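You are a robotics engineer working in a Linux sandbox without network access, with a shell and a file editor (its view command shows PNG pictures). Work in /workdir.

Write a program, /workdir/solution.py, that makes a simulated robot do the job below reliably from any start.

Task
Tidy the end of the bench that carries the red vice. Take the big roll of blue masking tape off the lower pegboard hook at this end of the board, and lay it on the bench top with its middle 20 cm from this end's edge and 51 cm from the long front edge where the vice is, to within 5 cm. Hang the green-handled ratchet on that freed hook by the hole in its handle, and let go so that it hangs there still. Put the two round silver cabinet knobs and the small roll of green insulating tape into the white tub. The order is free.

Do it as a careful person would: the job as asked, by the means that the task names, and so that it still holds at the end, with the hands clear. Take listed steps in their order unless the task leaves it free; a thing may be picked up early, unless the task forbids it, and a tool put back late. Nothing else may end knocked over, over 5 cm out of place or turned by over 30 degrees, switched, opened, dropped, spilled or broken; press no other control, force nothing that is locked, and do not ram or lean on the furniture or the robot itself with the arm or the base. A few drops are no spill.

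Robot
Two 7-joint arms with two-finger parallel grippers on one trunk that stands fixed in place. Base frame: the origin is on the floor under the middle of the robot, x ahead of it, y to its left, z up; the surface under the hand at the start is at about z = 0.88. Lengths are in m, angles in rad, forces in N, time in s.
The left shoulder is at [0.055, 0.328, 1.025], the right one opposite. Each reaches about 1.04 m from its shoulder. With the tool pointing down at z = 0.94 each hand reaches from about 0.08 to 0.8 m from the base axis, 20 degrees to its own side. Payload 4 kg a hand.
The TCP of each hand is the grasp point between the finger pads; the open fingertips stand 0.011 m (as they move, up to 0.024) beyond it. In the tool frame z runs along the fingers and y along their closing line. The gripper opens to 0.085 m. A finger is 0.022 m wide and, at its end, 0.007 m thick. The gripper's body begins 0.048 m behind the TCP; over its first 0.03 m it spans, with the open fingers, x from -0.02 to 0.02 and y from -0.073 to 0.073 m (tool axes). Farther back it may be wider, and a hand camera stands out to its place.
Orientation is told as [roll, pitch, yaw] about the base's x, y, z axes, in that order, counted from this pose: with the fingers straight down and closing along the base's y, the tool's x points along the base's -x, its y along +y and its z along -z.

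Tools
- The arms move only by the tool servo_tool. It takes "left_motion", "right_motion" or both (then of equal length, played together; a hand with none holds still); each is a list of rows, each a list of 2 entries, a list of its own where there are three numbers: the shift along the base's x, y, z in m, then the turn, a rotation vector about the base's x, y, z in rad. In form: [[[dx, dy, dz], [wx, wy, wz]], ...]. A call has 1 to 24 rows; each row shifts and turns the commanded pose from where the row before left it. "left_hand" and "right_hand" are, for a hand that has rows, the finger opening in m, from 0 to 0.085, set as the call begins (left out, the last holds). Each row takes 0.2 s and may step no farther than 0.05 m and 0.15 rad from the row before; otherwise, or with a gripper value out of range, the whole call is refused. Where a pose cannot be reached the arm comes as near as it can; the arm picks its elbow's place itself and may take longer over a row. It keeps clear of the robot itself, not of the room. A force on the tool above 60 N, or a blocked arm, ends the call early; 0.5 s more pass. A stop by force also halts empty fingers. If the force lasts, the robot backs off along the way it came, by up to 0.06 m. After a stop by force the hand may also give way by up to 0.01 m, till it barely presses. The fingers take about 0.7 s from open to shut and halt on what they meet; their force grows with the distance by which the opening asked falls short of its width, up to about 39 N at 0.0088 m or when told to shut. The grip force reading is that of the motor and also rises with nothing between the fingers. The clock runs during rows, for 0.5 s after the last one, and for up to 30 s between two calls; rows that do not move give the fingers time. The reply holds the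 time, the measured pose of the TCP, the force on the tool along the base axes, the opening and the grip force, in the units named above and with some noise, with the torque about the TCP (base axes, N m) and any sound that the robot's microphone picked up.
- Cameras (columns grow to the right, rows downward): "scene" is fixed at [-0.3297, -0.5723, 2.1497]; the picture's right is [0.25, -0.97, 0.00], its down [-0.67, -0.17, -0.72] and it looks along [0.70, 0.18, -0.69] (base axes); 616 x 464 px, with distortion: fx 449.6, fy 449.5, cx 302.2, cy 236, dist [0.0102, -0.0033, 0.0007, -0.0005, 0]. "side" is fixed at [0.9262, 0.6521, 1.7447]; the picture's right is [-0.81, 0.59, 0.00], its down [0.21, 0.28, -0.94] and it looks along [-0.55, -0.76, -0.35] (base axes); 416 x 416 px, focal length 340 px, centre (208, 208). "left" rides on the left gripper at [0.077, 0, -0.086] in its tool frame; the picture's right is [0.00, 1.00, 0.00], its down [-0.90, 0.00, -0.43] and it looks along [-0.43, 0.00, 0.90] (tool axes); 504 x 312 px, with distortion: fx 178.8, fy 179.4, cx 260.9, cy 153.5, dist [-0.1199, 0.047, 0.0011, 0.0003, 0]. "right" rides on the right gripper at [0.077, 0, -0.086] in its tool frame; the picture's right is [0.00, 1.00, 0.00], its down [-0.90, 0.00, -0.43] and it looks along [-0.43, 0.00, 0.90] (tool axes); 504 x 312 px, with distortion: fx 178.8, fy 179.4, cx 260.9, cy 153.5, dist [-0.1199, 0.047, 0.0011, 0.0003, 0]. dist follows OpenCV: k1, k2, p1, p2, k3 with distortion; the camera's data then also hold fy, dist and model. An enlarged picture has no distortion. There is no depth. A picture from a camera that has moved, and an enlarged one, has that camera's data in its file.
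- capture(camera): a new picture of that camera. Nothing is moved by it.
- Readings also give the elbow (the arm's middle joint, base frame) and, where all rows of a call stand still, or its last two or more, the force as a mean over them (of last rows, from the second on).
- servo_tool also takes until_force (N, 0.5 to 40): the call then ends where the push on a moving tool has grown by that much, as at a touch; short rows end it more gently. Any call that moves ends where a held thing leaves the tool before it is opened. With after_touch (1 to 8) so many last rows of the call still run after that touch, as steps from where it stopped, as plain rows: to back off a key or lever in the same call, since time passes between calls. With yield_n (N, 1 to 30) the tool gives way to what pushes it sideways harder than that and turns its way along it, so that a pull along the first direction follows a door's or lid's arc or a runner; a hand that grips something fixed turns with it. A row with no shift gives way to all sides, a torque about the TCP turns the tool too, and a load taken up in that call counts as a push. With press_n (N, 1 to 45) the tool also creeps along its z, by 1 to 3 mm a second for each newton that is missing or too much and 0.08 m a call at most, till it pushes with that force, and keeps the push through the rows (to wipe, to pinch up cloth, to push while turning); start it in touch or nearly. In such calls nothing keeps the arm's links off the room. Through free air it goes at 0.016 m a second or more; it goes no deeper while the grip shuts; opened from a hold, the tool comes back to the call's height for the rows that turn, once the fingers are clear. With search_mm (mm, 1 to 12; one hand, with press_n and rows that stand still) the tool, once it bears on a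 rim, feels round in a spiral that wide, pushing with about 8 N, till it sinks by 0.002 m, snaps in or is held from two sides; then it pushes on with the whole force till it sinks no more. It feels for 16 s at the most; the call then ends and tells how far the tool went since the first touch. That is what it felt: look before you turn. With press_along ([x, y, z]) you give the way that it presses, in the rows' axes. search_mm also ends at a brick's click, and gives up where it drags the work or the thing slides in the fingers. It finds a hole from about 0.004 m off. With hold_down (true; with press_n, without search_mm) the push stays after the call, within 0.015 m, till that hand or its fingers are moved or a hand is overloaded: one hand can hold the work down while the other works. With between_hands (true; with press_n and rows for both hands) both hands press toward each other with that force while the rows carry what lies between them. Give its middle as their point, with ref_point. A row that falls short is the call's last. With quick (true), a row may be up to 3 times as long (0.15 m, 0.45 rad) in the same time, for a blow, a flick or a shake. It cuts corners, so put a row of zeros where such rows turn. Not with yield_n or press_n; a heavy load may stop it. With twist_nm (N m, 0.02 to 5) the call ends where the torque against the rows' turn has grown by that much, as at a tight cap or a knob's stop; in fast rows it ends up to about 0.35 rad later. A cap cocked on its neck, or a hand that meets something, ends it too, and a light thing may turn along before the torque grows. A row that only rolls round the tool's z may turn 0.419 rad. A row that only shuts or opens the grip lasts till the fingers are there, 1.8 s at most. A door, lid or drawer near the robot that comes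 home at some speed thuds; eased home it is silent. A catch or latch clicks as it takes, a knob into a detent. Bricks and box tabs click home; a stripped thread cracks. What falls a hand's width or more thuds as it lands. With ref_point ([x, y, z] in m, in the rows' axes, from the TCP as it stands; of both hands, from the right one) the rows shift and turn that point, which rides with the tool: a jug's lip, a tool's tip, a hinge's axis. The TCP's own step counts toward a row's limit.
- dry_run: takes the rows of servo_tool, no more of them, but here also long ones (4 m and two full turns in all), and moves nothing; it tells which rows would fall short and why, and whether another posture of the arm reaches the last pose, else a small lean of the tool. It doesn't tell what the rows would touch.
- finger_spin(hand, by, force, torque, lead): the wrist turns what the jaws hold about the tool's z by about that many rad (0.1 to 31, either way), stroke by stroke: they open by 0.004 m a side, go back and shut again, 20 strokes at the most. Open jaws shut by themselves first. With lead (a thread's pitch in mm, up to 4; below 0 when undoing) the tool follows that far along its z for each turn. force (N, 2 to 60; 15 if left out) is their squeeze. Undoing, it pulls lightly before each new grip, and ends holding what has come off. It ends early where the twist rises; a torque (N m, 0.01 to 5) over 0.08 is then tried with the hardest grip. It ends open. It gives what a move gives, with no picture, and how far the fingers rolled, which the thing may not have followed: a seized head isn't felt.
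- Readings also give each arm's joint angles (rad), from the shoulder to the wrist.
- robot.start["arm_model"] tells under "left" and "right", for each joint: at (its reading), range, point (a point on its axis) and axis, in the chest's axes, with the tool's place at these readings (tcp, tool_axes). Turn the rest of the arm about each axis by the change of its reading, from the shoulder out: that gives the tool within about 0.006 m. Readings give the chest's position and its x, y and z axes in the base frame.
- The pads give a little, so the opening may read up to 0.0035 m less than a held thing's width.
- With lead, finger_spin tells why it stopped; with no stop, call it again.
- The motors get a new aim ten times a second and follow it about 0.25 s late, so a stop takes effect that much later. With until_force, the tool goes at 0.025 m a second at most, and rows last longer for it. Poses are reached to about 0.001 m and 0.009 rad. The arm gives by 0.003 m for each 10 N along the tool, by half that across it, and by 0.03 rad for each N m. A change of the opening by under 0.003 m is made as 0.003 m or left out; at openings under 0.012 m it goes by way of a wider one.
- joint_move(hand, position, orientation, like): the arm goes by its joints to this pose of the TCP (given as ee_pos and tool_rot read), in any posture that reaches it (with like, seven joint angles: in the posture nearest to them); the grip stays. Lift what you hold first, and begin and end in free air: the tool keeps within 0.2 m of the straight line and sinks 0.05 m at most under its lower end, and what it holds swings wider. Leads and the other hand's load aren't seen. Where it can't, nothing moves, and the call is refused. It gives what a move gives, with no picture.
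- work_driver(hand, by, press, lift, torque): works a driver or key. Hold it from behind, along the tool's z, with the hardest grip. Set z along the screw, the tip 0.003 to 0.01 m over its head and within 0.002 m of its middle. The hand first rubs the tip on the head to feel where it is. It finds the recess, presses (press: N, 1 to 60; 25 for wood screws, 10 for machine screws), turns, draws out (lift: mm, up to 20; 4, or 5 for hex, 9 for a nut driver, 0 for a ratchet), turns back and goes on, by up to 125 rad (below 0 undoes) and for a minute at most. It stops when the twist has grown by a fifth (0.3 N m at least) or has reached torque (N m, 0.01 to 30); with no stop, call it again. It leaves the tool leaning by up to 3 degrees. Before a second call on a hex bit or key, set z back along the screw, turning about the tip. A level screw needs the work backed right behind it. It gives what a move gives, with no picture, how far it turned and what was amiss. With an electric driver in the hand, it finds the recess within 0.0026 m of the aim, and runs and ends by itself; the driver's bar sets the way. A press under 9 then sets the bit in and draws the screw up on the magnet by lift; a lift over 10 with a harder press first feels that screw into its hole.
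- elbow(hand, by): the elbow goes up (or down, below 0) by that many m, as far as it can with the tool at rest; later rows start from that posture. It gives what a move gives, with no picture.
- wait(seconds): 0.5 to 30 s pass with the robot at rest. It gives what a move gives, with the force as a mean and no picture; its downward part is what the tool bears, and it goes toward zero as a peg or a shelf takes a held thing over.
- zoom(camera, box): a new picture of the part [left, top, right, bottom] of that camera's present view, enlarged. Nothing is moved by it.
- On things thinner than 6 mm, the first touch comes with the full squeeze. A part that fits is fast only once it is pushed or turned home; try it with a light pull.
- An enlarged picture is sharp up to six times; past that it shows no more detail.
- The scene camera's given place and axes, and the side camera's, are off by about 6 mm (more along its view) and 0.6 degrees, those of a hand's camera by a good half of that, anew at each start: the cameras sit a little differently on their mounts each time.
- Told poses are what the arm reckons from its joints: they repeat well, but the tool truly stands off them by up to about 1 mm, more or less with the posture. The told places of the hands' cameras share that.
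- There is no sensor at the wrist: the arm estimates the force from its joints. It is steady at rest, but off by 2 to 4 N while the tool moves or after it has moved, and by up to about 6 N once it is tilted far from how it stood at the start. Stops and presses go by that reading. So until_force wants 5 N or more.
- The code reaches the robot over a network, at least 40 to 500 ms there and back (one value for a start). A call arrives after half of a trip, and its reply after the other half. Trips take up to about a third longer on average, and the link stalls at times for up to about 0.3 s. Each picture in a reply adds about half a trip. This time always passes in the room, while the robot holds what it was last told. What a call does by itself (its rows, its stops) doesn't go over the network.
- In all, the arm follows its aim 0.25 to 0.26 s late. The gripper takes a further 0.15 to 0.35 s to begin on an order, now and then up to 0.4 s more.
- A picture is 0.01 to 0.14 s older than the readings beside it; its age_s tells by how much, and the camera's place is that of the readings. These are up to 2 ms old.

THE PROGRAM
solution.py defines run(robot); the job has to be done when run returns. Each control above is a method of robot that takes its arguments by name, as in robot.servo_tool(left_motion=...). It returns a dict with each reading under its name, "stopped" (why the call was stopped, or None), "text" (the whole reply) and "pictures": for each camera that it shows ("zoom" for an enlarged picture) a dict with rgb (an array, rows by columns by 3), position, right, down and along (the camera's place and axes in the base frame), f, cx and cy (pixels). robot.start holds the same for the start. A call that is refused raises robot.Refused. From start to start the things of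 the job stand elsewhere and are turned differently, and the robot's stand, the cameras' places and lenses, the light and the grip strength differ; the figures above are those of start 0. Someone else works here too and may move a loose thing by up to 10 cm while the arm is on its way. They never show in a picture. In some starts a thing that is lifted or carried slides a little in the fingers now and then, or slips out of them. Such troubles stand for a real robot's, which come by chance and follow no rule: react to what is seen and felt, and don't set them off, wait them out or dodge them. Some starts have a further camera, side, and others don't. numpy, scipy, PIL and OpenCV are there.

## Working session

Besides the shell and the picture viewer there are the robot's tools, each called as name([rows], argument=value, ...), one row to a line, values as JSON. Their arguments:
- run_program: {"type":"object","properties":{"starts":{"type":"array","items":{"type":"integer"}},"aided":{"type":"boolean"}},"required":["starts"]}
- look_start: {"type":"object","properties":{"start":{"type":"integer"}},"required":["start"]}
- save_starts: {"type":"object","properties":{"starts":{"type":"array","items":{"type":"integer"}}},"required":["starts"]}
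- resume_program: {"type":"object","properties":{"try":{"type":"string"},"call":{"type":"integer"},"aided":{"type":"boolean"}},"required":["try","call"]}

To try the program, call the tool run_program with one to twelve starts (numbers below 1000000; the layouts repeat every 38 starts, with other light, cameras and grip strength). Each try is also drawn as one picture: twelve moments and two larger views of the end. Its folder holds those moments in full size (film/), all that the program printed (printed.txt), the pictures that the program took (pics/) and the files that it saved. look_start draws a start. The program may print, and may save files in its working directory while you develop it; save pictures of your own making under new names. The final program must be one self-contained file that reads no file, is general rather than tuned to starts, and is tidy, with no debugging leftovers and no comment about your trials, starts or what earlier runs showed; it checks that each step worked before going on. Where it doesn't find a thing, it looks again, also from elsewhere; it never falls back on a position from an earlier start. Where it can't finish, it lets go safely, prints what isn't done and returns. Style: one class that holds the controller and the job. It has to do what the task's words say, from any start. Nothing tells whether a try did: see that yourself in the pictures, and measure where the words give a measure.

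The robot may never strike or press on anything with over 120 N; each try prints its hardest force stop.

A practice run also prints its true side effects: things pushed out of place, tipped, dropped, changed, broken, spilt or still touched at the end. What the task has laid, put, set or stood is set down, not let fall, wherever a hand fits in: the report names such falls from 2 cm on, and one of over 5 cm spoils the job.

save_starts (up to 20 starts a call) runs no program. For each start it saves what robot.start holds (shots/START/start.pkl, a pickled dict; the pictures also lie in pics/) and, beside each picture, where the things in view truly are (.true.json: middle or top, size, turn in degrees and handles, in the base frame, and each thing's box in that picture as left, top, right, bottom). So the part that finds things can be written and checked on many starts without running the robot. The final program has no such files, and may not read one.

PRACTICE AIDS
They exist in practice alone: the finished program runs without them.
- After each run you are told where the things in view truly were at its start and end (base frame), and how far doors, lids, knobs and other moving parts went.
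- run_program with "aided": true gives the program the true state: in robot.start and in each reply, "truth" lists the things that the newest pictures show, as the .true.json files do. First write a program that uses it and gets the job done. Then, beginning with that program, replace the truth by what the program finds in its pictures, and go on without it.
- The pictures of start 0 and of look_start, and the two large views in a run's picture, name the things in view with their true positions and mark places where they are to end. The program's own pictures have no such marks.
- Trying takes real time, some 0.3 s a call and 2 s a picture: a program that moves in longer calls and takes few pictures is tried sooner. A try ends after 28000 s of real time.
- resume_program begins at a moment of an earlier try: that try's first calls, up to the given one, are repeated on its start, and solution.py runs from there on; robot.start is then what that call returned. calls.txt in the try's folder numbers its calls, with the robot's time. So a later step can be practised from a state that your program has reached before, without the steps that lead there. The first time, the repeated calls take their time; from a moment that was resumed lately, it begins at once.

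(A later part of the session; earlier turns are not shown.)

```bash
cd /workdir && sed -n 420,790p main.py
```

```text
        return {'rgb': picture['rgb'], 'f': picture['f'], 'centre': np.array([picture['cx'], picture['cy']]),
                'told': told, 'camera': told @ self.mount, 'cover': cover}

    def colours(self, view, blur=0.7):
        smooth = cv2.GaussianBlur(view['rgb'].astype(np.float32), (0, 0), blur)
        return (np.log(smooth + 6) - self.cast).astype(np.float32)

    def uncovered(self, view):
        """One where neither the hand, its load nor the furniture stands in the picture."""
        mask = np.ones(view['rgb'].shape[:2], np.float32)
        for frame, solid in view['cover'] + [(pose(self.corner), solid) for solid in FURNITURE[:-1]]:
            points = apply(frame, skin([solid], 0.03))
            points = points[apply(inv(view['camera']), points)[:, 2] > 0.02]
            if len(points) > 2:
                cv2.fillConvexPoly(mask, cv2.convexHull(project(view, points).astype(np.int32)), 0)
        return cv2.erode(mask, np.ones((7, 7)))

    def match(self, views, kind, frame, span, cell, angles=(0.0,), count=1):
        """The best (score, pose) pairs of a thing lying in the frame's xy plane, within span of its origin."""
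        margin = int(np.ceil(RADIUS[kind] / cell))
        nx, ny = (int(np.ceil(s / cell)) + margin for s in np.broadcast_to(span, 2))
        x, y = np.meshgrid(np.arange(-nx, nx + 1) * cell, np.arange(-ny, ny + 1) * cell)
        maps = {layer[:2]: [0, 0] for layer in LOOKS[kind]}
        for view in views:
            pixel = norm(view['camera'][:3, 3] - frame[:3, 3]) / view['f']
            colours, mask = self.colours(view, max(0.7, 0.35 * cell / pixel)), self.uncovered(view)
            for (name, height), sums in maps.items():
                points = apply(frame, np.dstack([x, y, np.full_like(x, height)]))
                facing = (unit(points - view['camera'][:3, 3]) @ frame[:3, 2]) ** 12
                weight = facing * cv2.erode(sample(view, mask, points), np.ones((3, 3)))
                sums[0] += weight * cue(sample(view, colours, points), name, cell)
                sums[1] += weight

        def correlate(image, kernel):
            full = cv2.filter2D(image.astype(np.float32), -1, kernel.astype(np.float32))
            return full[margin:-margin, margin:-margin]

        near = np.s_[ny - margin:ny + margin + 1, nx - margin:nx + margin + 1]
        scores = []
        for angle in angles:
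            spun = (x[near] + 1j * y[near]) * np.exp(-1j * angle)
            scores.append(0)
            for name, height, share, outline, sizes in LOOKS[kind]:
                total, weight = maps[name, height]
                mean, kernel = total / (weight + 1e-4), template(outline, sizes, spun.real, spun.imag, cell)
                if name == 'edge':
                    kernel = kernel * np.exp(2j * angle)
                fit = correlate(mean.real, kernel.real) + (name == 'edge' and correlate(mean.imag, kernel.imag))
                seen = correlate(weight / (weight + 1e-4), abs(kernel))
                scores[-1] += share * fit / np.maximum(seen, 0.6 * abs(kernel).sum())
        best, which = np.max(scores, axis=0), np.argmax(scores, axis=0)
        x, y = x[margin:-margin, margin:-margin], y[margin:-margin, margin:-margin]
        found = []
        for _ in range(count):
            at = np.unravel_index(best.argmax(), best.shape)
            found.append((best[at], frame @ pose((x[at], y[at], 0), angles[which[at]] * UP)))
            best[np.hypot(x - x[at], y - y[at]) < 0.028] = -1
        return found

    def refine(self, views, kind, guess, span=0.012):
        """The score and the exact pose of a thing that lies about at the guess."""
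        if kind not in SYMMETRY:
            return self.match(views, kind, guess, span, 0.001)[0]
        guess = self.match(views, kind, guess, span, 0.002, np.arange(-3, 4) * 0.04)[0][1]
        return self.match(views, kind, guess, 0.002, 0.001, np.arange(-2, 3) * 0.012)[0]

    @staticmethod
    def trace(views, frame, strokes, span):
        """Shifts the frame until its strokes, and their mirror images, lie on edges.

        The span is across, upward and in depth as seen. Gives the edges' strength and the shifted frame."""
        lines = [np.linspace(a, b, 2 + int(norm(np.subtract(b, a)) / 0.0008)) * (side, 1, 1)
                 for stroke in strokes for a, b in zip(stroke, stroke[1:]) for side in (-1, 1)]
        starts, ends = np.vstack([line[:-1] for line in lines]), np.vstack([line[1:] for line in lines])
        ray = unit(frame[:3, 3] - np.mean([view['camera'][:3, 3] for view in views], axis=0))
        basis = np.array([frame[:3, 0], unit(np.cross(ray, frame[:3, 0])), 2.5 * ray])
        span = np.divide(span, (1, 1, 2.5))
        for step, blur in ((0.0007, 2.0), (0.00025, 1.2), (0.0001, 1.0)):
            shifts = np.array(list(itertools.product(*(np.arange(-s, s + step / 2, step) for s in span)))) @ basis
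            strength = 0
            for view in views:
                smooth = cv2.GaussianBlur(view['rgb'].astype(np.float32), (0, 0), blur)
                along = unit(project(view, apply(frame, ends)) - project(view, apply(frame, starts)))
                points = apply(frame, (starts + ends) / 2) + shifts[:, None]
                across = sum(weight[:, None] * sample(view, cv2.Sobel(smooth, cv2.CV_32F, *order) / 8, points)
                             for weight, order in ((along[:, 1], (1, 0)), (-along[:, 0], (0, 1))))
                strength = strength + np.log1p(np.minimum(norm(across, axis=-1), 30) / 2).mean(1) / len(views)
            frame, span = pose(shifts[strength.argmax()]) @ frame, (1.5 * step, 1.5 * step, 2.5 * step)
        return strength.max(), frame

    def station(self, eye, target, heading=TO_BOARD):
        """The tool's pose that shows the target from eye, in the part of the picture that is free of the hand."""
        along = pose(turn=-heading * UP)[:3, :3] @ unit(np.subtract(target, eye))
        lean, bank = np.arcsin(along[0]) + 0.14, np.arctan2(along[1], -along[2])
        return tool_pose(eye, heading, lean, bank) @ pose(-self.lens_pose[:3, 3])

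    def calibrate(self, views):
        """Finds how the camera sits on its mount, and its colour cast, from the wood of the bench top."""
        def on_bench(view, pixels, mount):
            camera = view['told'] @ mount
            rays = np.c_[(pixels - view['centre']) / view['f'], np.ones(len(pixels))] @ camera[:3, :3].T
            return camera[:2, 3] + rays[:, :2] * (BENCH - camera[2, 3]) / rays[:, 2:]

        def mismatch(error):
            mount = pose(error[:3], error[3:])
            return np.concatenate([(on_bench(a, p, mount) - on_bench(b, q, mount)).ravel()
                                   for a, p, b, q in pairs])

        sift, matcher = cv2.SIFT_create(600, contrastThreshold=0.008), cv2.BFMatcher(crossCheck=True)
        features, pairs = [], []
        for view in views:
            keys, codes = sift.detectAndCompute(cv2.GaussianBlur(view['rgb'][..., 0], (0, 0), 0.8), None)
            if len(keys) > 5:
                features.append((view, np.array([key.pt for key in keys]), codes))
        for (a, p, a_codes), (b, q, b_codes) in itertools.combinations(features, 2):
            i, j = np.array([(m.queryIdx, m.trainIdx) for m in matcher.match(a_codes, b_codes)]).T
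            near = norm(on_bench(a, p[i], self.mount) - on_bench(b, q[j], self.mount), axis=1) < 0.025
            if near.sum() > 5:
                pairs.append((a, p[i[near]], b, q[j[near]]))
        if len(pairs) < len(views):
            raise RuntimeError('the bench top is not seen well enough')
        error = np.zeros(6)
        for scale in (0.004, 0.0015, 0.0007):
            error = least_squares(mismatch, error, loss='cauchy', f_scale=scale, x_scale=0.003).x
        self.mount = pose(error[:3], error[3:])
        for view in views:
            view['camera'] = view['told'] @ self.mount
        pixels = np.log(np.vstack([view['rgb'][::4, ::4].reshape(-1, 3) for view in views]) + 6.0)
        warmth = pixels[:, 0] - pixels[:, 2]
        wood = pixels[(warmth > np.median(warmth)) & (pixels[:, 0] > np.median(pixels[:, 0]))]
        self.cast = np.median(wood - wood[:, :1], axis=0) - (0, -0.36, -0.82)

    def find_corner(self, views):
        """The bench top's corner, from the lines where its wood ends."""
        x, y = np.meshgrid(np.arange(0, 0.9, 0.002), np.arange(-0.65, 0.05, 0.002))
        points = np.dstack([x, y, np.full_like(x, BENCH)])
        maps = np.array([sample(view, self.colours(view), points, np.nan) for view in views])
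        seen = np.isfinite(maps).sum(0)
        mean = np.nansum(maps, axis=0) / np.maximum(seen, 1)

        def edge(woodiness, seen):
            profile = np.percentile(woodiness, 75, axis=0)
            profile = np.maximum(profile, profile.max() - 1)
            covered = seen.mean(0) > 0.5
            rise = np.convolve((profile[3:] - profile[:-3]) * (covered[3:] & covered[:-3]), (1, 1, 1), 'same')
            if rise.max() < 0.3:
                raise RuntimeError("the bench's edges are not found")
            return rise.argmax()

        end = edge((mean @ (2, 0, -1))[25:240, :230], seen[25:240, :230, 0] > 0)
        beside_vice = np.s_[:150:-1, end + 105:]
        front = edge((mean @ (1, 0, -1))[beside_vice].T, seen[beside_vice][..., 0].T > 0)
        return np.array([x[0, end] + 0.003, y[-1 - front, 0] - 0.003, BENCH])

    def find_things(self, views):
        """Notes what lies on the bench. A thing known to be put away has to be seen there more surely."""
        middle, span = pose(self.corner + (0.33, -0.34, 0)), (0.34, 0.35)
        turn = sum(np.arctan2(tub[1, 0], tub[0, 0]) for tub in self.places('tub'))
        self.things = []
        for kind in COUNTS:
            angles = turn + np.arange(0, SYMMETRY.get(kind, 0.01), 0.1) - np.pi / 2
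            cell = 0.002 if kind == 'knob' else 0.004
            rough = self.match(views, kind, middle, span, cell, angles, 8 if kind == 'knob' else 2)
            fits = [self.refine(views, kind, place, 0.006) for _, place in rough
                    if not any(self.overlap(kind, place, *thing) for thing in self.things)]
            for score, place in sorted(fits, key=lambda fit: -fit[0]):
                if any(self.overlap(kind, place, *thing) for thing in self.things):
                    continue
                if score > MATCH[kind] + 0.1 and not self.missing(kind):
                    self.forget(kind)
                if score > MATCH[kind] and self.missing(kind):
                    self.things.append((kind, place))

    def forget(self, kind):
        """Gives up the belief that one thing of this kind is put away."""
        if kind == 'ratchet':
            self.hung = None
        elif self.stowed(kind):
            del self.in_tub[[other for other, _ in self.in_tub].index(kind)]

    def search_tub(self):
        """Looks into the tub for what is not found outside it."""
        tub = self.the('tub')
        self.travel(self.station(np.minimum(tub[:3, 3] + EYE_HEIGHT * UP, (0.6, 1, 2)), tub[:3, 3]))
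        view = self.look(tub[:3, 3], 4)
        for kind, span in (('tape', (0.034, 0.024)), ('knob', (0.048, 0.038))):
            for score, place in self.match([view], kind, tub @ pose(TUB_FLOOR * UP), span, 0.001, count=3):
                spot = inv(tub) @ place
                new = not any(self.overlap(kind, spot, *thing) for thing in self.in_tub)
                if new and score > CLOSE_MATCH[kind] and self.missing(kind):
                    self.in_tub.append((kind, spot))

    @staticmethod
    def overlap(kind, place, other, other_place):
        """Whether a find is only a part of another thing, or of what the tub holds."""
        local = apply(inv(other_place) @ place, [(0, 0, 0.008)])
        if other == 'tub':
            return (abs(local[0, :2]) < (0.075, 0.061)).all()
        return min(distance(local, solid)[0] for solid in SOLIDS[other]) < 0.008

    def look_around(self, stations):
        """Pictures of the bench from those of the stations where the hand and its load have room."""
        views = []
        for x, y, dx, dy, heading in stations:
            target = (x + dx, y + dy, BENCH)
            tool = self.station((x, y, BENCH + EYE_HEIGHT), target, heading)
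            if self.corner is None:
                self.move(tool)
            elif self.gaps(tool[None], self.body(self.opening, self.held), self.obstacles()).min() > 0.015:
                self.travel(tool)
            else:
                continue
            views.append(self.look(target, 2))
        return views

    def survey(self):
        """Looks over this end of the bench, and again from elsewhere if something is missing."""
        views = []
        for stations in (STATIONS, MORE_STATIONS):
            views += self.look_around(stations)
            if self.corner is None:
                self.calibrate(views)
                self.corner = self.find_corner(views)
            self.find_things(views)
            if self.places('tub') and any(map(self.missing, TUB_SPOTS)):
                self.search_tub()
            if not any(self.missing(kind) for kind in COUNTS if kind != 'roll' or self.roll_down):
                return

    # ---------------------------------------------------------------- planning

    def places(self, kind):
        return [place for other, place in self.things if other == kind]

    def stowed(self, kind):
        return [other for other, _ in self.in_tub].count(kind)

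    def holding(self, kind):
        return self.held is not None and self.held[0] == kind

    def missing(self, kind):
        put_away = self.hung is not None if kind == 'ratchet' else self.stowed(kind)
        return len(self.places(kind)) + self.holding(kind) + put_away < COUNTS[kind]

    def the(self, kind):
        if not self.places(kind):
            raise RuntimeError(f'the {kind} is not found')
        return self.places(kind)[0]

    def obstacles(self, but=None):
        """(pose, solid) of the furniture and of all known things, but for the one at this pose."""
        things = self.things + [(kind, tub @ spot) for tub in self.places('tub') for kind, spot in self.in_tub]
        things += [] if self.hung is None else [('ratchet', self.hung)]
        return ([(pose(self.corner), solid) for solid in FURNITURE]
                + [(place, solid) for kind, place in things if place is not but for solid in SOLIDS[kind]])

    @staticmethod
    def body(opening, held=None):
        """Points of the hand and its load, in the tool's frame."""
        load = [apply(inv(held[1]), skin(SOLIDS[held[0]], 0.012))] if held else []
        return np.vstack([hand_points(opening)] + load)

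    @staticmethod
    def gaps(tools, points, obstacles):
        """The room between the points, carried to each pose, and each obstacle."""
        points = points.astype(np.float32)
        return np.array([distance(apply((inv(frame) @ tools).astype(np.float32), points), solid).min(-1)
                         for frame, solid in obstacles]).T

    @staticmethod
    def holds(kind):
        """The ways to hold a thing, as poses of the tool in its frame."""
        leans, width, grips = {
            'tape': ((0, 0.2, -0.2, 0.35, -0.35), 0.017, [(0, 0.022, 0.005, 0), (0, -0.022, 0.005, 0)]),
            'roll': ((0.3, 0), 0.018, [(0, 0.047, 0.005, 0), (0, -0.047, 0.005, 0)]),
            'knob': ((0, 0.25, -0.25, 0.5, -0.5), 0.032, [(0, 0, 0.0025, 0)]),
            'ratchet': ((0, 0.3, -0.3), 0.016, [(0.0275, 0, 0.0035, 0), (0.0275, 0, 0.0035, np.pi)]),
        }[kind]
        return [pose((x, y, z), heading * UP)
                @ backed(tool_pose((0.01 * np.sin(lean), 0, 0.011 * abs(np.sin(lean))), 0, lean), fingertip(width))
                for lean in leans for x, y, z, heading in grips]

    @staticmethod
    def turned(place, count=24):
        return [place @ pose(turn=angle * UP) for angle in np.arange(count) * 2 * np.pi / count]

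    def rank(self, places, costs, hold, points, obstacles):
        """(cost, place, way out) for the places that the hand can reach with this hold, the best first."""
        def crowding(gaps):
            return np.exp(-np.maximum(gaps, -0.02) / 0.004).sum(1)

        tools = np.array(places) @ hold
        near = [(frame, solid) for frame, solid in obstacles
                if distance(apply(inv(frame), tools[:, :3, 3]), solid).min() < 0.3]
        twist = wrap(np.arctan2(tools[:, 1, 0], tools[:, 0, 0]) - bearing(tools[:, :3, 3].T)) + 0.8
        costs = costs + 0.02 * twist ** 2 + 0.6 * (1 + tools[:, 2, 2])
        for failed in self.failed:
            costs += 2 * (norm((tools - failed)[:, :3, 3], axis=1) < 0.015) * (tools[:, :3, 0] @ failed[:3, 0] > 0.9)
        order = np.argsort(costs + crowding(self.gaps(tools, points, near)))
        picks = np.array(list(itertools.islice((i for i in order if reachable(tools[i])), 80)), int)
        plans = []
        for exits, extra in ((-tools[:, :3, 2], 0), (np.tile(UP, (len(tools), 1)), 0.05)):
            usable = [i for i in picks if reachable(pose(HOVER * exits[i]) @ tools[i])]
            if usable:
                gaps = np.min([self.gaps(np.array([pose(back * exits[i]) for i in usable]) @ tools[usable], points, near)
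                               for back in np.linspace(0, HOVER, 9)], axis=0)
                plans += [(costs[i] + crowd + extra, places[i], HOVER * exits[i])
                          for i, crowd, gap in zip(usable, crowding(gaps), gaps.min(1)) if gap > -0.003]
        return sorted(plans, key=lambda plan: plan[0])

    def tub_places(self, kind, tub):
        """(pose, cost) of the spots in the tub; the cost tells how badly the other knobs then fit in."""
        def spots(of):
            grid = itertools.product(*(np.union1d(ticks, np.negative(ticks)) for ticks in TUB_SPOTS[of]))
            return [spot for spot in grid if np.hypot(*spot) < 0.05]

        def squeeze(filled, knobs):
            if not knobs:
                return 0
            costs = [4]
            for spot, overhang in overhung.items():
                room = min(np.hypot(spot[0] - x, spot[1] - y) - RADIUS[other] for other, (x, y) in filled)
                if room > 0.014:
                    costs.append(overhang + ramp(room, 0.028, 0.014) + squeeze(filled + [('knob', spot)], knobs - 1))
            return min(costs)

        overhung = {}
        for x, y in spots('knob'):
            column = apply(tub, [(x, y, z) for z in np.arange(0.05, 0.25, 0.01)]) - self.corner
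            room = min(distance(column, solid).min() for solid in FURNITURE)
            overhung[x, y] = min(3, np.exp((0.015 - room) / 0.012)) + 0.5 * (abs(x) > 0.03)
        filled = [(other, spot[:2, 3]) for other, spot in self.in_tub]
        knobs = max(0, 2 - [other for other, _ in filled + [(kind, None)]].count('knob'))
        costs = {(x, y): squeeze(filled + [(kind, (x, y))], knobs) - 25 * np.hypot(x, y) for x, y in spots(kind)}
        return [(tub @ pose((x, y, TUB_FLOOR + height)), cost + 80 * height)
                for (x, y), cost in costs.items() for height in RELEASE_HEIGHTS]

    def bench_places(self, angles):
        """Poses all over the part of the bench that lies between the vice and the pegboard."""
        return [pose(self.corner + (x, y, 0), angle * UP) for x in np.arange(0.06, 0.46, 0.035)
                for y in np.arange(-0.58, -0.22, 0.035) for angle in angles]

    def destinations(self, kind):
        """The poses where a thing of this kind may be set down, and what speaks against each."""
        if kind == 'ratchet':
            keep_free = [(pose(self.corner + ROLL_GOAL), solid) for solid in SOLIDS['roll']]
            points = self.body(OPENINGS[kind][0], (kind, HANGING_HOLD))
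            places = self.bench_places(np.pi / 2 + np.array((-0.3, 0, 0.3)))
            costs = np.array([0.3 * abs(place[0, 0]) + abs(place[0, 3] - 0.5) for place in places])
            obstacles = self.obstacles(*self.places(kind)) + keep_free
            options = [(place, cost) for cost, place, _ in self.rank(places, costs, HANGING_HOLD, points, obstacles)]
        elif kind == 'roll':
            shifts = itertools.product((-0.024, -0.012, 0, 0.012, 0.024), repeat=2)
            options = [(place, 25 * np.hypot(x, y)) for x, y in shifts
                       for place in self.turned(pose(self.corner + ROLL_GOAL + (x, y, 0)))]
        else:
            options = [(place, cost) for spot, cost in self.tub_places(kind, self.the('tub'))
                       for place in self.turned(spot)]
        if not options:
            raise RuntimeError(f'there is no room for the {kind}')
        return [place for place, _ in options], np.array([cost for _, cost in options])

    def plan_put(self, kind, hold, destinations, source=None):
        points = self.body(OPENINGS[kind][3], (kind, hold))
        return self.rank(*destinations, hold, points, self.obstacles(source))

    def plan_pick(self, kind, place, hold):
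        stances = [place] if kind in SYMMETRY else self.turned(place)
        return self.rank(stances, 0, hold, self.body(OPENINGS[kind][0]), self.obstacles(place))

    # ---------------------------------------------------------------- handling
```

```bash
cd /workdir && sed -n 790,1112p main.py
```

```text
    # ---------------------------------------------------------------- handling

    def spot(self, kind, place):
        """Looks at a thing from where the hand is; gives its pose, or None if it is not there."""
        view = self.look(place[:3, 3] + 0.015 * UP, 3 if RADIUS[kind] < 0.05 else 2)
        there, beside = self.match([view], kind, place, 0.001, 0.001)[0], self.refine([view], kind, place, 0.03)
        score, seen = beside if beside[0] > there[0] + 0.15 else there
        return seen if score > CLOSE_MATCH[kind] else None

    def confirm(self, kind, place):
        """The exact pose of a thing that should still lie at this place."""
        seen = self.spot(kind, place)
        if seen is None or norm((seen - place)[:3, 3]) > 0.006 or norm(turn_between(place, seen)) > 0.06:
            raise RuntimeError(f'the {kind} is not where it was seen before')
        return seen

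    def grasp(self, kind, hold, target):
        """Moves in with open fingers and shuts them on the thing."""
        opening, least, most, _ = OPENINGS[kind]
        outside = self.aim
        if self.move(target, touch=8) and norm((self.aim - target)[:3, 3]) > 0.003:
            trouble = f'the fingers touched something on their way to the {kind}'
        elif not least < self.set_fingers(0) < most:
            trouble = f'the fingers did not shut on the {kind}'
        else:
            self.held = (kind, hold)
            return
        self.failed.append(target)
        self.set_fingers(opening)
        self.move(outside)
        raise RuntimeError(trouble)

    def pick(self, kind, place, hold, stance, way_out):
        self.travel(pose(way_out) @ stance @ hold, OPENINGS[kind][0])
        target = self.confirm(kind, stance) @ hold
        self.grasp(kind, hold, target)
        self.things = [thing for thing in self.things if thing[1] is not place]
        self.move(pose(way_out) @ target, step=0.02)

    def fetch(self, kind):
        """Takes a thing from the bench with the hold that leaves most room there and where it is to go."""
        self.set_aside()
        place, destinations, plans = self.the(kind), self.destinations(kind), []
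        for hold in self.holds(kind):
            for cost, *pick in self.plan_pick(kind, place, hold)[:1]:
                plans += [(cost + put[0], hold, *pick) for put in self.plan_put(kind, hold, destinations, place)[:1]]
        if not plans:
            raise RuntimeError(f'there is no room to move the {kind}')
        self.pick(kind, place, *min(plans, key=lambda plan: plan[0])[1:])

    def put(self, place, way_out, tub=None):
        """Sets the held thing down, on the bench or into the tub at that pose, and notes where it then lies."""
        kind, hold = self.held
        self.travel(pose(way_out) @ place @ hold)
        if tub is not None:
            place = self.confirm('tub', tub) @ inv(tub) @ place
        target = place @ hold
        floor = BENCH + TUB_FLOOR * (tub is not None)
        self.move(target, pose(-0.004 * UP * (place[2, 3] < floor + 0.001)) @ target, touch=6)
        if (self.tool() @ inv(hold))[2, 3] - floor > (0.014 if tub is None else 0.022):
            self.failed.append(target)
            self.move(pose(way_out) @ target)
            raise RuntimeError(f'something is in the way of the {kind}')
        self.held = None
        self.set_fingers(max(OPENINGS[kind][3], self.reading['right_opening'] + 0.005))
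        self.move(pose(way_out) @ target, step=0.02)
        seen = self.spot(kind, pose((floor - place[2, 3]) * UP) @ place)
        if seen is None:
            raise RuntimeError(f'the {kind} is not seen where it was set down')
        if tub is None:
            self.things.append((kind, seen))
        else:
            self.in_tub.append((kind, inv(self.confirm('tub', tub)) @ seen))

    def set_aside(self):
        """Lays what the hand holds, if anything, on a free part of the bench."""
        if self.held:
            places = self.bench_places(np.arange(8) * np.pi / 4)
            costs = np.array([float(norm(place[:3, 3] - self.corner - ROLL_GOAL) < 0.16) for place in places])
            plans = self.plan_put(*self.held, (places, costs))
            if not plans:
                raise RuntimeError(f'there is no room to set the {self.held[0]} down')
            self.put(*plans[0][1:])

    def deliver(self, kind):
        """Takes a thing to where it belongs: into the tub, or to its place on the bench."""
        if not self.holding(kind):
            self.fetch(kind)
        plans = self.plan_put(*self.held, self.destinations(kind))
        if plans:
            self.put(*plans[0][1:], self.the('tub') if kind in TUB_SPOTS else None)
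        else:
            self.set_aside()

    # ---------------------------------------------------------------- the job

    def find_roll(self):
        """The pose of the roll on its hook."""
        middle, views = self.corner + ROLL_AREA, []
        for offset in ((-0.06, 0.2, 0.01), (-0.02, 0.2, -0.06), (-0.1, 0.2, -0.06)):
            self.travel(tool_pose(middle + offset, TO_BOARD + 0.2, 1.67), OPENINGS['roll'][0])
            views.append(self.look(middle, 3))
        fits = [self.match(views, 'roll', pose(middle + (0, depth, 0), (-np.pi / 2, 0, 0)), 0.025, 0.001)[0]
                for depth in np.arange(-0.04, -0.01, 0.002)]
        score, place = max(fits, key=lambda fit: fit[0])
        if score < MATCH['roll']:
            raise RuntimeError('the roll is not found on its hook')
        return place

    def unhook_roll(self):
        """Takes the roll by its near wall, and lifts it along the hook and over its upturned tips."""
        place = self.find_roll()
        grip = tool_pose(place[:3, 3] + (-0.047, 0.0295, -0.0055), TO_BOARD, np.radians(110))
        outside = pose((0, 0.06, 0)) @ grip
        self.travel(outside)
        self.grasp('roll', inv(place) @ grip, grip)
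        self.roll_down = True
        lifts = (0, 0.004, 0.0075), (-0.002, 0.032, 0.0125), (-0.004, 0.042, 0.0365), (-0.004, 0.117, 0.0385)
        if self.move(*(pose(lift) @ grip for lift in lifts), touch=20):
            self.move(grip, touch=20)
            self.held = None
            self.set_fingers(OPENINGS['roll'][0])
            self.move(outside)
            raise RuntimeError('the roll caught on its hook')

    def roll_laid(self):
        return any(norm(place[:3, 3] - self.corner - ROLL_GOAL) < 0.04 for place in self.places('roll'))

    def lay_roll(self):
        if not self.holding('roll') and not self.places('roll'):
            self.set_aside()
            self.unwind()
            self.unhook_roll()
        self.deliver('roll')

    def hanging_pick(self):
        """The plan to take the ratchet for hanging, if it lies right for that and clear of the roll's place."""
        place = self.the('ratchet')
        goal = apply(inv(place), [self.corner + ROLL_GOAL + 0.01 * UP])
        clear = self.roll_laid() or min(distance(goal, solid)[0] for solid in SOLIDS['ratchet']) > 0.085
        plans = self.plan_pick('ratchet', place, HANGING_HOLD) if clear and place[1, 0] > 0.85 else []
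        return plans[0][1:] if plans and plans[0][0] < 0.9 else None

    def ratchet_ready(self):
        if self.places('ratchet') and not self.holding('roll'):
            return self.hanging_pick() is not None
        return not self.holding('ratchet')

    def over_tip(self, height, slope, swing, offset=(0, 0)):
        """The tool's pose that has the middle of the ratchet's hole this high over the prong's tip.

        The hole's axis rises by slope, and crosses the prong's halfway along the part that is in the hole.
        The ratchet is swung about the prong toward the robot."""
        below = np.clip((height + 0.008) / 2, 0, 0.008)
        crossing = self.tip @ pose((0, height - below, 0), (0, swing, 0)) @ pose(turn=(slope - PRONG_SLOPE, 0, 0))
        crossing = crossing[:, [2, 0, 1, 3]] * (-1, -1, 1, 1)
        return crossing @ pose((*offset, below)) @ inv(HOLE) @ self.held[1]

    def stance(self):
        """The slope and swing at which the arm reaches over the prong with the hole best in line with it."""
        stances = sorted(itertools.product(np.radians((62, 60, 58, 56)), np.radians(range(0, 45, 5))),
                         key=lambda stance: stance[1] - 6 * stance[0])
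        return next((s for s in stances if reachable(self.over_tip(0.022, *s), -0.004)), stances[-1])

    def find_prong(self):
        """Notes the frame of the near prong's tip, seen over the held ratchet from three places."""
        guess, views = pose(self.corner + PRONG_AREA, (PRONG_SLOPE, 0, 0)), []
        self.tip = guess
        stand = self.over_tip(0.01, np.radians(60), self.stance()[1]) @ pose((-0.05, 0, -0.055))
        while not reachable(pose((0.05, 0, 0)) @ stand):
            stand = pose((-0.01, 0, 0)) @ stand
        for shift in ((0.05, 0, 0), (-0.05, 0, 0), (0, 0, 0.01)):
            self.travel(pose(shift) @ stand)
            views.append(self.look(guess[:3, 3] - 0.008 * UP, 6))
        strength, prongs = self.trace(views, guess, PRONG_STROKES, (0.007, 0.007, 0.012))
        if strength < 1.3:
            raise RuntimeError("the hook's prongs are not found")
        self.tip = prongs @ pose((-PRONG_GAP / 2, 0, 0))

    def find_hole(self):
        """Notes how the ratchet sits in the fingers; gives how far its hole is from where it was."""
        hole = self.tool() @ inv(self.held[1]) @ HOLE
        view = self.look(hole[:3, 3] + 0.005 * hole[:3, 2], 6)
        strength, seen = self.trace([view], hole @ pose(turn=np.pi / 2 * UP), HANDLE_STROKES, (0.006, 0.016, 0.012))
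        if strength < 1.5:
            raise RuntimeError("the ratchet's handle is not where it should be in the hand")
        pinch = (self.tool() @ pose((0, 0, 0.016)))[:3, 3]
        swivel = np.cross(unit(hole[:3, 3] - pinch), unit(seen[:3, 3] - pinch))
        seen[:3, :3] = pose(turn=swivel)[:3, :3] @ hole[:3, :3]
        self.held = ('ratchet', HOLE @ inv(seen) @ self.tool())
        return seen[:3, 3] - hole[:3, 3]

    def settle(self, target):
        """Moves to the target and takes out what the arm lacks at the ratchet's hole."""
        self.move(target, step=0.01)
        hole = inv(self.held[1]) @ HOLE
        self.move(pose((target @ hole - self.tool() @ hole)[:3, 3]) @ self.aim)
        return self.aim @ inv(target)

    def thread(self):
        """Lowers the ratchet's hole over the near prong, as far as the prong's tip is straight."""
        self.find_prong()
        self.find_hole()
        slope, swing = self.stance()
        for offset in ((0, 0), (0.0025, 0), (-0.0025, 0), (0, 0.0025), (0, -0.0025)):
            self.move(backed(self.over_tip(0.022, slope, swing), 0.04))
            self.find_hole()
            self.move(self.over_tip(0.02, slope, swing, offset), step=0.02)
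            self.find_hole()
            lack = self.settle(self.over_tip(0.013, slope, swing, offset))
            self.move(lack @ self.over_tip(0.002, slope, swing, offset), step=0.003)
            hold = self.held[1]
            if self.find_hole() @ self.tip[:3, 1] < 0.003:
                self.held = ('ratchet', hold)
                self.move(lack @ self.over_tip(-0.009, slope, swing, offset), step=0.003)
                self.find_hole()
                self.held = ('ratchet', hold)
                if self.caught():
                    self.move(lack @ self.over_tip(-0.012, np.radians(53), swing), step=0.003, touch=8)
                    self.find_hole()
                    return
            self.move(self.over_tip(0.022, slope, swing), step=0.01)
        raise RuntimeError('the hole does not go over the prong')

    def caught(self):
        """Whether the prong holds the ratchet back when the hand draws it away a little."""
        start = self.aim
        away = (self.tool() @ inv(self.held[1]))[:3, 0]
        held_back = self.move(pose(0.009 * away) @ start, step=0.0015, touch=6)
        self.move(start)
        return held_back

    def seat(self):
        """Pushes the ratchet down to the prong's bend, with a finger on either side of the tip."""
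        off = unit((0, 1, 1))
        stances = [tool_pose(self.tip[:3, 3] - 0.012 * UP, TO_BOARD + swing, lean) @ pose((0.011, 0, -0.024))
                   for swing in np.radians(range(0, 45, 5)) for lean in np.radians((88, 94, 100))]
        seated = next((s for s in stances if reachable(pose(0.035 * off) @ s)), stances[-1])
        above = pose(0.035 * off) @ seated
        self.move(backed(above, 0.08), above, step=0.03, opening=0.012)
        self.move(pose(-0.016 * off) @ seated, step=0.004, touch=28)
        self.move(above, backed(above, 0.08), pose(-0.05 * UP) @ backed(above, 0.15), step=0.03)

    def check_hanging(self):
        """Waits until two looks show the ratchet at rest below the prong."""
        place = pose(self.tip[:3, 3] - (0, 0.007, 0.016), (-0.85, 0, 0)) @ pose(turn=np.pi / 2 * UP) @ inv(HOLE)
        last = None
        for _ in range(8):
            self.robot.wait(seconds=2)
            score, seen = self.refine([self.look(place[:3, 3], 2)], 'ratchet', place, 0.03)
            if score > CLOSE_MATCH['ratchet']:
                if last is not None and norm((seen - last)[:3, 3]) < 0.002:
                    self.hung = seen
                    return
                last = seen
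        raise RuntimeError('the ratchet is not seen hanging still')

    def hang_ratchet(self):
        self.set_aside()
        if not self.places('roll'):
            raise RuntimeError('the hook is not free')
        if self.places('ratchet') or self.tip is None:
            plan = self.hanging_pick()
            if not plan:
                raise RuntimeError('the ratchet does not lie right to be taken for hanging')
            self.unwind()
            self.pick('ratchet', self.the('ratchet'), HANGING_HOLD, *plan)
            try:
                self.thread()
            except RuntimeError:
                self.move(*(pose((0, y, 0.028)) @ self.aim for y in (0.012, 0.08)), touch=20)
                raise
            self.held = None
            self.set_fingers(0.036)
            self.move(self.aim @ pose((0.012, 0, -0.06)), self.aim @ pose((0.012, 0, -0.09)), step=0.015)
        else:
            self.travel(tool_pose(self.tip[:3, 3] + (-0.04, 0.23, -0.03), TO_BOARD + 0.2, np.pi / 2))
        self.seat()
        self.check_hanging()

    def attempt(self, step):
        """Runs a step; tells what it gives, or True if it went wrong."""
        try:
            return step()
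        except (RuntimeError, self.robot.Refused) as trouble:
            print(f'Trouble: {trouble}.')
            return True

    def work(self):
        """Works on the first open goal until a fresh survey shows none, surveying anew after any trouble."""
        goals = {
            'putting the green tape into the tub': (lambda: self.stowed('tape'), lambda: self.deliver('tape')),
            'putting both knobs into the tub': (lambda: self.stowed('knob') == 2, lambda: self.deliver('knob')),
            'laying the ratchet ready': (self.ratchet_ready, lambda: self.deliver('ratchet')),
            'laying the blue roll at its place': (self.roll_laid, self.lay_roll),
            'hanging the ratchet on the hook': (lambda: self.hung is not None, self.hang_ratchet)}
        tries = Counter()

        def open_goals():
            return [name for name, (done, _) in goals.items() if not done()]

        def one_round():
            self.unwind()
            self.survey()
            acted = False
            while names := [name for name in open_goals() if tries[name] < TRIES]:
                tries[names[0]] += 1
                acted = True
                goals[names[0]][1]()
            return acted

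        for _ in range(ROUNDS):
            if not self.attempt(one_round):
                break
        for step in (self.set_aside, self.unwind):
            for _ in range(TRIES):
                if not self.attempt(step):
                    break
        print('Not done: ' + '; '.join(open_goals()) + '.' if open_goals() else 'The job is done.')


def run(robot):
    BenchJob(robot).work()
```

```bash
cd /workdir && cat dev.py e.py mk.py t3.py; cat off2.py; cat off2.txt | head -60
```

```text
# ======================= dev only =======================
import pickle, time, traceback
LOG = []; STATE = None; EXPERIMENT = None
def log(*a):
    LOG.append(' '.join(str(x) for x in a))
def f3(p): return '(' + ' '.join('%.4f' % x for x in p) + ')'
def show(T):
    return f3(T[:3, 3]) + ' yaw %.1f' % np.degrees(np.arctan2(T[1, 0], T[0, 0]))
def showt(T):
    return f3(T[:3, 3]) + ' hlb ' + str(np.degrees(tool_angles(T)).round().tolist())
class Dev(BenchJob):
    def __init__(self, robot):
        if 'right' not in robot.start.get('pictures', {}):
            robot.start['pictures'] = robot.capture(camera='right')['pictures']
        super().__init__(robot); self.views = []; self.states = []
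    def follow(self, poses, opening=None, touch=None):
        try: return super().follow(poses, opening, touch)
        finally:
            r = self.reading
            log('  mv t=%.1f' % r['clock'], showt(self.tool()), 'err', ((self.tool() - poses[-1])[:3, 3] * 1000).round(1), 'w', r['right_opening'], 'F', r['right_contact_force'], 'q', np.round(r['right_joint angles'], 1).tolist(), 'el %.2f' % r['right_elbow'][2], (r['stopped'] or '')[:90], r['text'][:300] if norm((self.tool() - poses[-1])[:3, 3]) > 0.012 and not r['stopped'] else '')
    def look(self, target, zoom):
        v = super().look(target, zoom); v['tool'] = self.tool(); v['target'] = np.array(target); self.views.append(v); return v
    def spot(self, kind, place):
        ref = self.refine; out = []
        self.refine = lambda *a: (out.append(ref(*a)), out[-1])[1]
        try: return super().spot(kind, place)
        finally:
            del self.refine; log('SPOT', kind, 'view', len(self.views) - 1, 'score %.2f' % out[0][0], show(out[0][1]), 'shift', ((out[0][1] - place)[:2, 3] * 1000).round(1))
            self.views[-1]['spot'] = (kind, place)
    def survey(self, *a):
        super().survey(*a); log('SURVEY corner', f3(self.corner), *[k + show(p) for k, p in self.things], 'tub:', [k for k, _ in self.in_tub])
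    def find_things(self, views):
        ref = self.refine; out = []
        self.refine = lambda v, k, *a: (out.append((k, ref(v, k, *a))), out[-1][1])[1]
        try: return super().find_things(views)
        finally:
            del self.refine; log('SCORES', *[k + str([round(float(r[0]), 2) for kk, r in sorted(out, key=lambda o: -o[1][0]) if kk == k][:3]) for k in COUNTS])
    def find_roll(self):
        p = super().find_roll(); log('ROLL', f3(p[:3, 3] - self.corner)); return p
    def trace(self, views, frame, strokes, span):
        sc, F = BenchJob.trace(views, frame, strokes, span); log('TRACE', 'prong' if len(views) > 1 else 'cap', 'view', len(self.views) - 1, '%.2f' % sc, f3(F[:3, 3]), 'shift', ((F - frame)[:3, 3] * 1000).round(1)); return sc, F
    def caught(self):
        r = super().caught(); log('CAUGHT', r); return r
    def check_hanging(self):
        ref = self.refine
        def f(*a):
            r = ref(*a); log('HANG view', len(self.views) - 1, 'score %.2f' % r[0], show(r[1])); return r
        self.refine = f
        try: return super().check_hanging()
        finally: del self.refine
    def snap(self, name):
        st = {k: v for k, v in self.__dict__.items() if k not in ('robot', 'views', 'states', 'lens', 'reading') and not callable(v)}
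        self.states.append((name, self.reading['clock'], pickle.loads(pickle.dumps(st)))); log('STEP', name, 't', self.reading['clock'])
for _n in ('deliver', 'unhook_roll', 'hang_ratchet', 'put', 'pick', 'thread', 'seat'):
    def _w(n=_n):
        def f(self, *a):
            self.snap(n + ' ' + ' '.join(x for x in a if isinstance(x, str))); return getattr(BenchJob, n)(self, *a)
        return f
    setattr(Dev, _n, _w())
_print = print
def print(*a):
    _print(*a); log('PRINT', *a)
def finish(job):
    job.snap('end')
    open('log.txt', 'w').write('\n'.join(LOG) + '\n')
    pickle.dump({'views': job.views, 'states': job.states, 'mount': job.mount, 'cast': job.cast, 'corner': job.corner}, open('dev.pkl', 'wb'))
def run(robot):
    job = Dev(robot)
    if STATE: job.__dict__.update(pickle.loads(bytes.fromhex(STATE)))
    try: (EXPERIMENT or Dev.work)(job)
    except Exception: print(traceback.format_exc()[-900:])
    finish(job)
def EXPERIMENT(j):
    j.reading=j.robot.wait(seconds=0.5); j.aim=j.tool()
    top=j.tip[:3,3]; corner=(j.tip@pose((0,-0.0195,0)))[:3,3]
    def raw(poses):
        part=[j.aim]+poses
        rows = [[(b - a)[:3, 3].tolist(), turn_between(a, b).tolist()] for a, b in zip(part, part[1:])]
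        t=j.reading['clock']; j.reading=j.robot.servo_tool(right_motion=rows); j.aim=poses[-1]
        if j.reading['stopped'] or j.reading['clock']-t<0.2*len(poses): print('ST',j.reading['stopped'],j.reading['clock']-t); j.aim=j.tool()
    def at(slope,swing,ahead=0.0,out=0.0):
        s=np.radians(slope); ax=np.array([0,np.cos(s),np.sin(s)]); x=np.array([0,np.sin(s),-np.cos(s)])
        C=corner+(out-0.002)*x+ax*((slope-35)*0.00038-ahead)
        F=np.eye(4); F[:3,0]=x; F[:3,2]=ax; F[:3,1]=np.cross(ax,x); F[:3,3]=C
        return F@pose(turn=(0,0,np.radians(swing)))@inv(HOLE)@hold
    def rep(tag,look=True):
        j.reading=j.robot.wait(seconds=0.5); r=j.reading
        try: j.find_hole()
        except RuntimeError: print('nohole')
        R=j.tool()@inv(j.held[1]); h=(R@HOLE)[:3,3]; F=np.array(r['right_contact_force'])-(0,1.5,-3.8)
        print(tag,'v',len(j.views)-1,'F',(F@R[:3,:3]).round(1),'h',((h-top)*1000).round(1),'slope %.1f'%np.degrees(np.arctan2(R[2,2],R[1,2])),'side %.1f'%np.degrees(R[0,2]),'sw %.1f'%np.degrees(np.arcsin(-R[0,0])),'w',r['right_opening'])
        return F@R[:3,2],np.degrees(np.arctan2(R[2,2],R[1,2]))
    hold=j.held[1]
    j.move(at(51,5),at(51,24),step=0.02); j.move(at(42,24,0.002),step=0.01); rep('held')
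    j.held=None; j.set_fingers(0.036)
    j.move(j.aim @ pose((0.012, 0, -0.06)), j.aim @ pose((0.012, 0, -0.09)), step=0.015)
    off=np.array([0,np.cos(0.66),np.sin(0.66)])
    seated=tool_pose(top+(-0.0005,-0.005,-0.0068),TO_BOARD,np.radians(92))@pose((0.011,0,-0.024)); above=pose(0.03*off)@seated
    def see():
        j.move(backed(above,0.12),opening=0.085); mid=top+(-0.03,0.05,-0.08)
        for eye,h in (((0.50,-0.50,1.56),TO_BOARD-0.2),((0.22,-0.53,1.56),TO_BOARD+0.9)):
            j.move(tool_pose(np.add(eye,(0,0,-0.09)),h,1.75)); j.look(mid,2)
        j.move(backed(above,0.16),backed(above,0.12))
    see()
    for f,dz in ((25,0.004),(40,0.004),(40,0.006),(40,0.002),(40,0.004),(40,-0.002),(40,0.004)):
        sh=pose(dz*np.array([0,-off[2],off[1]]))
        j.move(sh@above,step=0.03,opening=0.008); j.set_fingers(0.008)
        j.move(sh@pose(-0.028*off)@seated,step=0.004,touch=f); r=j.reading
        print(f,dz,r['right_contact_force'],((np.array(r['right_ee_pos'])-seated[:3,3])*1000).round(1))
        j.move(above); see()
# mk.py [run_dir state_index|-] [experiment.py]  -> solution.py
import sys,pickle
src=open('main.py').read()+open('dev.py').read()
a=sys.argv[1:]
if a and a[0].startswith('runs'):
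    d=pickle.load(open(a[0]+'/dev.pkl','rb'))
    if len(a)<2: print([(i,s[0],s[1]) for i,s in enumerate(d['states'])]); sys.exit()
    name,t,st=d['states'][int(a[1])]
    calls=[l.split() for l in open(a[0]+'/calls.txt') if l[0].isdigit()]
    print('state',name,t,'-> call',[c[0] for c in calls if float(c[1])<=t+0.25][-1])
    src+='\nSTATE=%r\n'%pickle.dumps(st).hex(); a=a[2:]
for f in a: src+='\n'+open(f).read()
open('solution.py','w').write(src)
from main import *
import pickle,sys
from scipy.optimize import minimize
d=pickle.load(open(f'runs/{sys.argv[1]}/dev.pkl','rb'))
j=BenchJob.__new__(BenchJob); j.cast=d['cast']; j.corner=d['corner']
V=d['views'][1:]
def tri(obs):
    A=np.zeros((3,3)); b=np.zeros(3)
    for v,uv in obs:
        r=unit(v['camera'][:3,:3]@np.r_[(uv-v['centre'])/v['f'],1]); M=np.eye(3)-np.outer(r,r); A+=M; b+=M@v['camera'][:3,3]
    return np.linalg.solve(A,b)
for k in range(0,len(V),2):
    obs=[]
    for v in V[k:k+2]:
        g=cue(j.colours(v),'green',0.001); n,lb,st,ce=cv2.connectedComponentsWithStats((g>0.5).astype('uint8'))
        i=1+np.argmax(st[1:,4]); obs.append((v,ce[i]))
    c=tri(obs); h=np.array([0.3915,-0.7327,1.632]); a=c-h
    print(k//2,(c*1000).round(1),'len %.1f'%(norm(a)*1000),'slope %.1f'%np.degrees(np.arctan2(a[1],-a[2])),'swing %.1f'%np.degrees(np.arcsin(-a[0]/norm(a))))
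import os
os.environ['OMP_NUM_THREADS']=os.environ['OPENBLAS_NUM_THREADS']='1'
from off1 import *
from multiprocessing import Pool
def world(s):
    j=job(s%38); t=T(s); j.corner=np.array([.2,-.11,.88])+t['off']
    j.things=[(k,pose((*x['centre'][:2],BENCH),np.radians(x['yaw'])*UP*(k in SYMMETRY))) for k in NAME for x in t[NAME[k]]]
    return j
def mingap(j,tool,pts,obs,out):
    g=np.min([j.gaps((pose(out*b)@tool)[None],pts,obs)[0] for b in np.linspace(0,1,21)],0); return '%.0f#%d%s'%(g.min()*1000,g.argmin(),'v'*int(out[2]>0.0999))
def sim(j,kinds=('tape','knob','knob','ratchet')):
    txt=[]
    def pick(kind,place,hold,st,out):
        txt.append('| %s l%d g%s'%(kind[0],np.degrees(tool_angles(st@hold)[1]),mingap(j,st@hold,j.body(OPENINGS[kind][0]),j.obstacles(place),out)))
        j.things=[x for x in j.things if x[1] is not place]; j.held=(kind,hold)
    def put(dst,out,tub=None):
        kind,hold=j.held; txt.append(mingap(j,dst@hold,j.body(OPENINGS[kind][3],j.held),j.obstacles(),out)); j.held=None
        if tub is None: j.things.append((kind,dst)); return
        spot=inv(tub)@dst; txt.append('(%d %d %d)'%tuple((spot[:3,3]*1000).round()-(0,0,3))); spot[2,3]=TUB_FLOOR; j.in_tub.append((kind,spot))
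    j.pick=pick; j.put=put
    for kind in kinds:
        try: j.deliver(kind)
        except RuntimeError as e: txt.append('| !!'+str(e))
    if 'ratchet' in kinds: txt.append('' if j.ratchet_ready() else '!!notready')
    return ' '.join(txt)
def one(s):
    t0=time.time(); return '%d %s %.0fs'%(s,sim(world(s)),time.time()-t0)
if __name__=='__main__':
  with Pool(os.cpu_count()) as p:
    for r in p.imap(one,list(map(int,sys.argv[1:])) or range(38)): print(r,flush=True)
0 | t l11 g18#1 4#17 (-27 0 0) | k l-14 g28#2 1#17 (41 -17 0) | k l28 g17#1 -1#16v (15 31 0) | r l17 g12#14 39#9  33s
1 | t l0 g26#0v 4#18v (27 0 0) | k l-14 g28#0 1#17 (-41 -17 0) | k l0 g7#2v 1#13v (-27 31 5) | r l0 g86#1v 36#9v  34s
2 | t l0 g36#18v 4#17v (-27 0 0) | k l-14 g23#15 1#17 (41 -17 0) | k l0 g62#1v 1#14v (27 31 5) | r l0 g45#9v 36#9v  35s
3 | t l11 g18#6 4#18v (27 0 0) | k l-14 g13#2 4#15 (-27 -17 0) | k l14 g119#19 -1#16v (-27 31 0) | r l0 g16#9v 56#8v  28s
4 | t l11 g87#18 4#17 (-27 0 0) | k l14 g55#14 4#16 (27 -17 0) | k l14 g12#1 3#20v (15 31 15) | r l0 g40#1v 36#9v  22s
5 | t l0 g23#17v 4#17v (-27 0 0) | k l-14 g5#2 1#17 (41 -17 0) | k l14 g5#1v -1#16v (15 31 0) | r l-17 g10#9 52#9  34s
6 | t l11 g13#8 4#18v (27 0 0) | k l0 g22#9v 3#17v (-41 -17 5) | k l0 g31#17v 1#13v (-27 31 5) | r l0 g123#1v 36#9v  33s
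7 | t l0 g27#6v 4#17v (-27 0 0) | k l14 g97#14 1#18 (41 17 0) | k l0 g76#1v 1#14v (27 -31 5) | r l-17 g9#9 52#9  38s
8 | t l0 g47#17v 4#18v (27 0 0) | k l-14 g22#9 1#17 (-41 -17 0) | !!there is no room to move the knob | r l0 g83#16v 36#9v  30s
9 | t l0 g58#6v 4#17v (-27 0 0) | k l14 g30#21 1#18 (41 17 0) | k l0 g20#0v -1#15v (15 -31 0) | r l-17 g33#15 96#15  29s
10 | t l0 g43#6v 4#17v (-27 0 0) | k l-28 g10#9 1#18 (41 17 0) | k l-28 g7#1 -1#15v (15 -31 0) | r l-17 g40#13 33#12v  26s
11 | t l-20 g31#21 4#18 (27 -8 0) | k l0 g120#12v 3#17v (-41 -17 5) | k l0 g20#1v -1#16v (-27 31 10) | r l17 g-2#9 34#9  29s
12 | t l0 g55#18v 4#17v (-27 0 0) | k l14 g16#2 1#18 (41 17 0) | k l0 g83#19v 1#14v (27 -31 5) | r l0 g48#15v 36#9v  35s
13 | t l0 g79#1v 4#18v (27 0 0) | k l-14 g8#9 1#17v (-41 -17 0) | k l0 g83#13v 1#13v (-27 31 5) | r l0 g30#9v 20#12v  41s
14 | t l0 g17#1v 4#18v (27 0 0) | k l-14 g24#9 1#18 (-41 17 0) | k l0 g54#15v 1#13v (-27 -31 5) | r l0 g62#14v 55#12v  41s
15 | t l20 g30#18 4#18v (27 0 0) | k l-14 g19#2 1#18v (-41 17 0) | k l0 g21#9v -1#15v (-15 -31 0) | r l0 g114#1v 114#1v  24s
16 | t l-11 g42#13 4#17 (-27 0 0) | k l0 g35#1v 3#17v (41 -17 5) | k l14 g20#1 3#20v (15 31 15) | r l17 g34#9 34#9  36s
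17 | t l0 g61#6v 4#18v (27 0 0) | k l14 g49#14 1#18 (-41 17 0) | k l0 g53#1v -1#15v (-15 -31 0) | !!there is no room to move the ratchet !!notready 38s
18 | t l-20 g22#17 2#20 (0 -16 0) | k l0 g33#1v 1#18v (-41 17 5) | k l-14 g83#17 -1#16 (0 31 15) | r l0 g65#9v 36#9v  36s
19 | t l0 g28#2v 4#18v (27 8 0) | k l-14 g2#0 1#17v (-41 -17 0) | k l28 g43#19 2#20 (-27 31 15) | r l0 g93#14v 58#9v  31s
20 | t l-20 g23#0 -1#20 (27 16 0) | k l0 g2#9v -1#18v (-27 31 0) | k l-14 g47#17 -1#15 (-27 -31 10) | r l0 g69#1v 36#9v  32s
21 | t l0 g33#2v 4#18v (27 0 0) | k l-14 g75#15 1#17 (-41 -17 0) | k l0 g90#17v -1#16v (-15 31 0) | r l0 g15#15v 58#9v  30s
22 | t l-11 g33#17 4#17 (-27 0 0) | k l0 g14#9v 3#17v (41 -17 5) | k l0 g18#2v 1#14v (27 31 5) | r l0 g107#9v 36#9v  26s
23 | t l0 g20#1v 4#17v (-27 0 0) | k l-14 g27#19 1#18 (41 17 0) | k l0 g25#17v -1#15v (15 -31 0) | r l0 g21#13v 58#9v  27s
24 | t l-20 g20#3 -1#20 (-27 16 0) | k l-14 g20#0 -1#18 (27 31 10) | k l28 g50#17 -2#14 (41 0 5) | r l17 g16#9 34#9  24s
25 | t l0 g46#6v 4#18v (27 0 0) | k l0 g23#2v 3#17v (-41 -17 5) | k l0 g70#1v 1#13v (-27 31 5) | r l0 g110#9v 36#9v  27s
26 | !!there is no room to move the tape | k l-14 g38#22 6#18 (0 -31 0) | k l0 g12#2v 12#14v (0 17 0) | r l0 g119#9v 36#9v  16s
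27 | t l0 g30#6v 4#18v (27 0 0) | k l14 g19#21 1#18 (-41 17 0) | k l0 g25#0v -1#15v (-15 -31 0) | r l0 g36#13v 56#9v  26s
28 | t l0 g33#18v 4#17v (-27 0 0) | k l-14 g24#21 1#18v (41 17 0) | k l14 g26#17 2#14 (27 -31 15) | r l-17 g120#13 37#12  27s
29 | t l0 g40#18v 4#17v (-27 0 0) | k l28 g20#19 1#18 (41 17 0) | k l28 g32#17 -1#15v (15 -31 0) | r l0 g61#13v 36#9v  26s
30 | t l0 g24#6v 4#17v (-27 0 0) | k l28 g9#9 -1#18v (27 31 0) | k l-14 g6#1 0#20 (27 -17 5) | r l0 g115#1v 36#9v  20s
31 | t l20 g22#17 4#18v (27 0 0) | k l0 g18#0v 3#17v (-41 -17 5) | k l0 g77#17v 1#13v (-27 31 5) | r l-17 g24#9 52#9  25s
32 | t l-20 g33#19 1#19 (-14 -16 0) | k l0 g155#21v 3#17v (41 -17 5) | k l-28 g30#0 0#16v (27 31 0) | r l0 g25#9v 36#9v  27s
33 | t l0 g47#3v 4#17v (-27 0 0) | k l14 g34#17 1#18 (41 17 0) | k l0 g9#1v -1#15v (15 -31 0) | r l0 g54#14v 58#9v  27s
34 | t l0 g24#0v 4#17v (-27 0 0) | k l14 g16#1 1#18 (41 17 0) | k l0 g72#1v -1#15v (15 -31 0) | r l0 g66#14v 68#15v  27s
35 | t l11 g27#19 4#17 (-27 0 0) | k l-14 g34#15 1#17 (41 -17 0) | k l14 g51#17 2#14 (27 31 15) | r l0 g62#9v 36#9v  27s
36 | t l0 g13#2v 4#18v (27 0 0) | k l14 g14#21 1#18 (-41 17 0) | k l0 g43#19v -1#15v (-15 -31 0) | r l0 g39#13v 58#9v  27s
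37 | t l11 g70#3 4#18 (27 0 0) | k l0 g21#0v 3#17v (-41 -17 5) | k l0 g32#9v 1#13v (-27 31 5) | r l0 g97#14v 58#9v  27s
```

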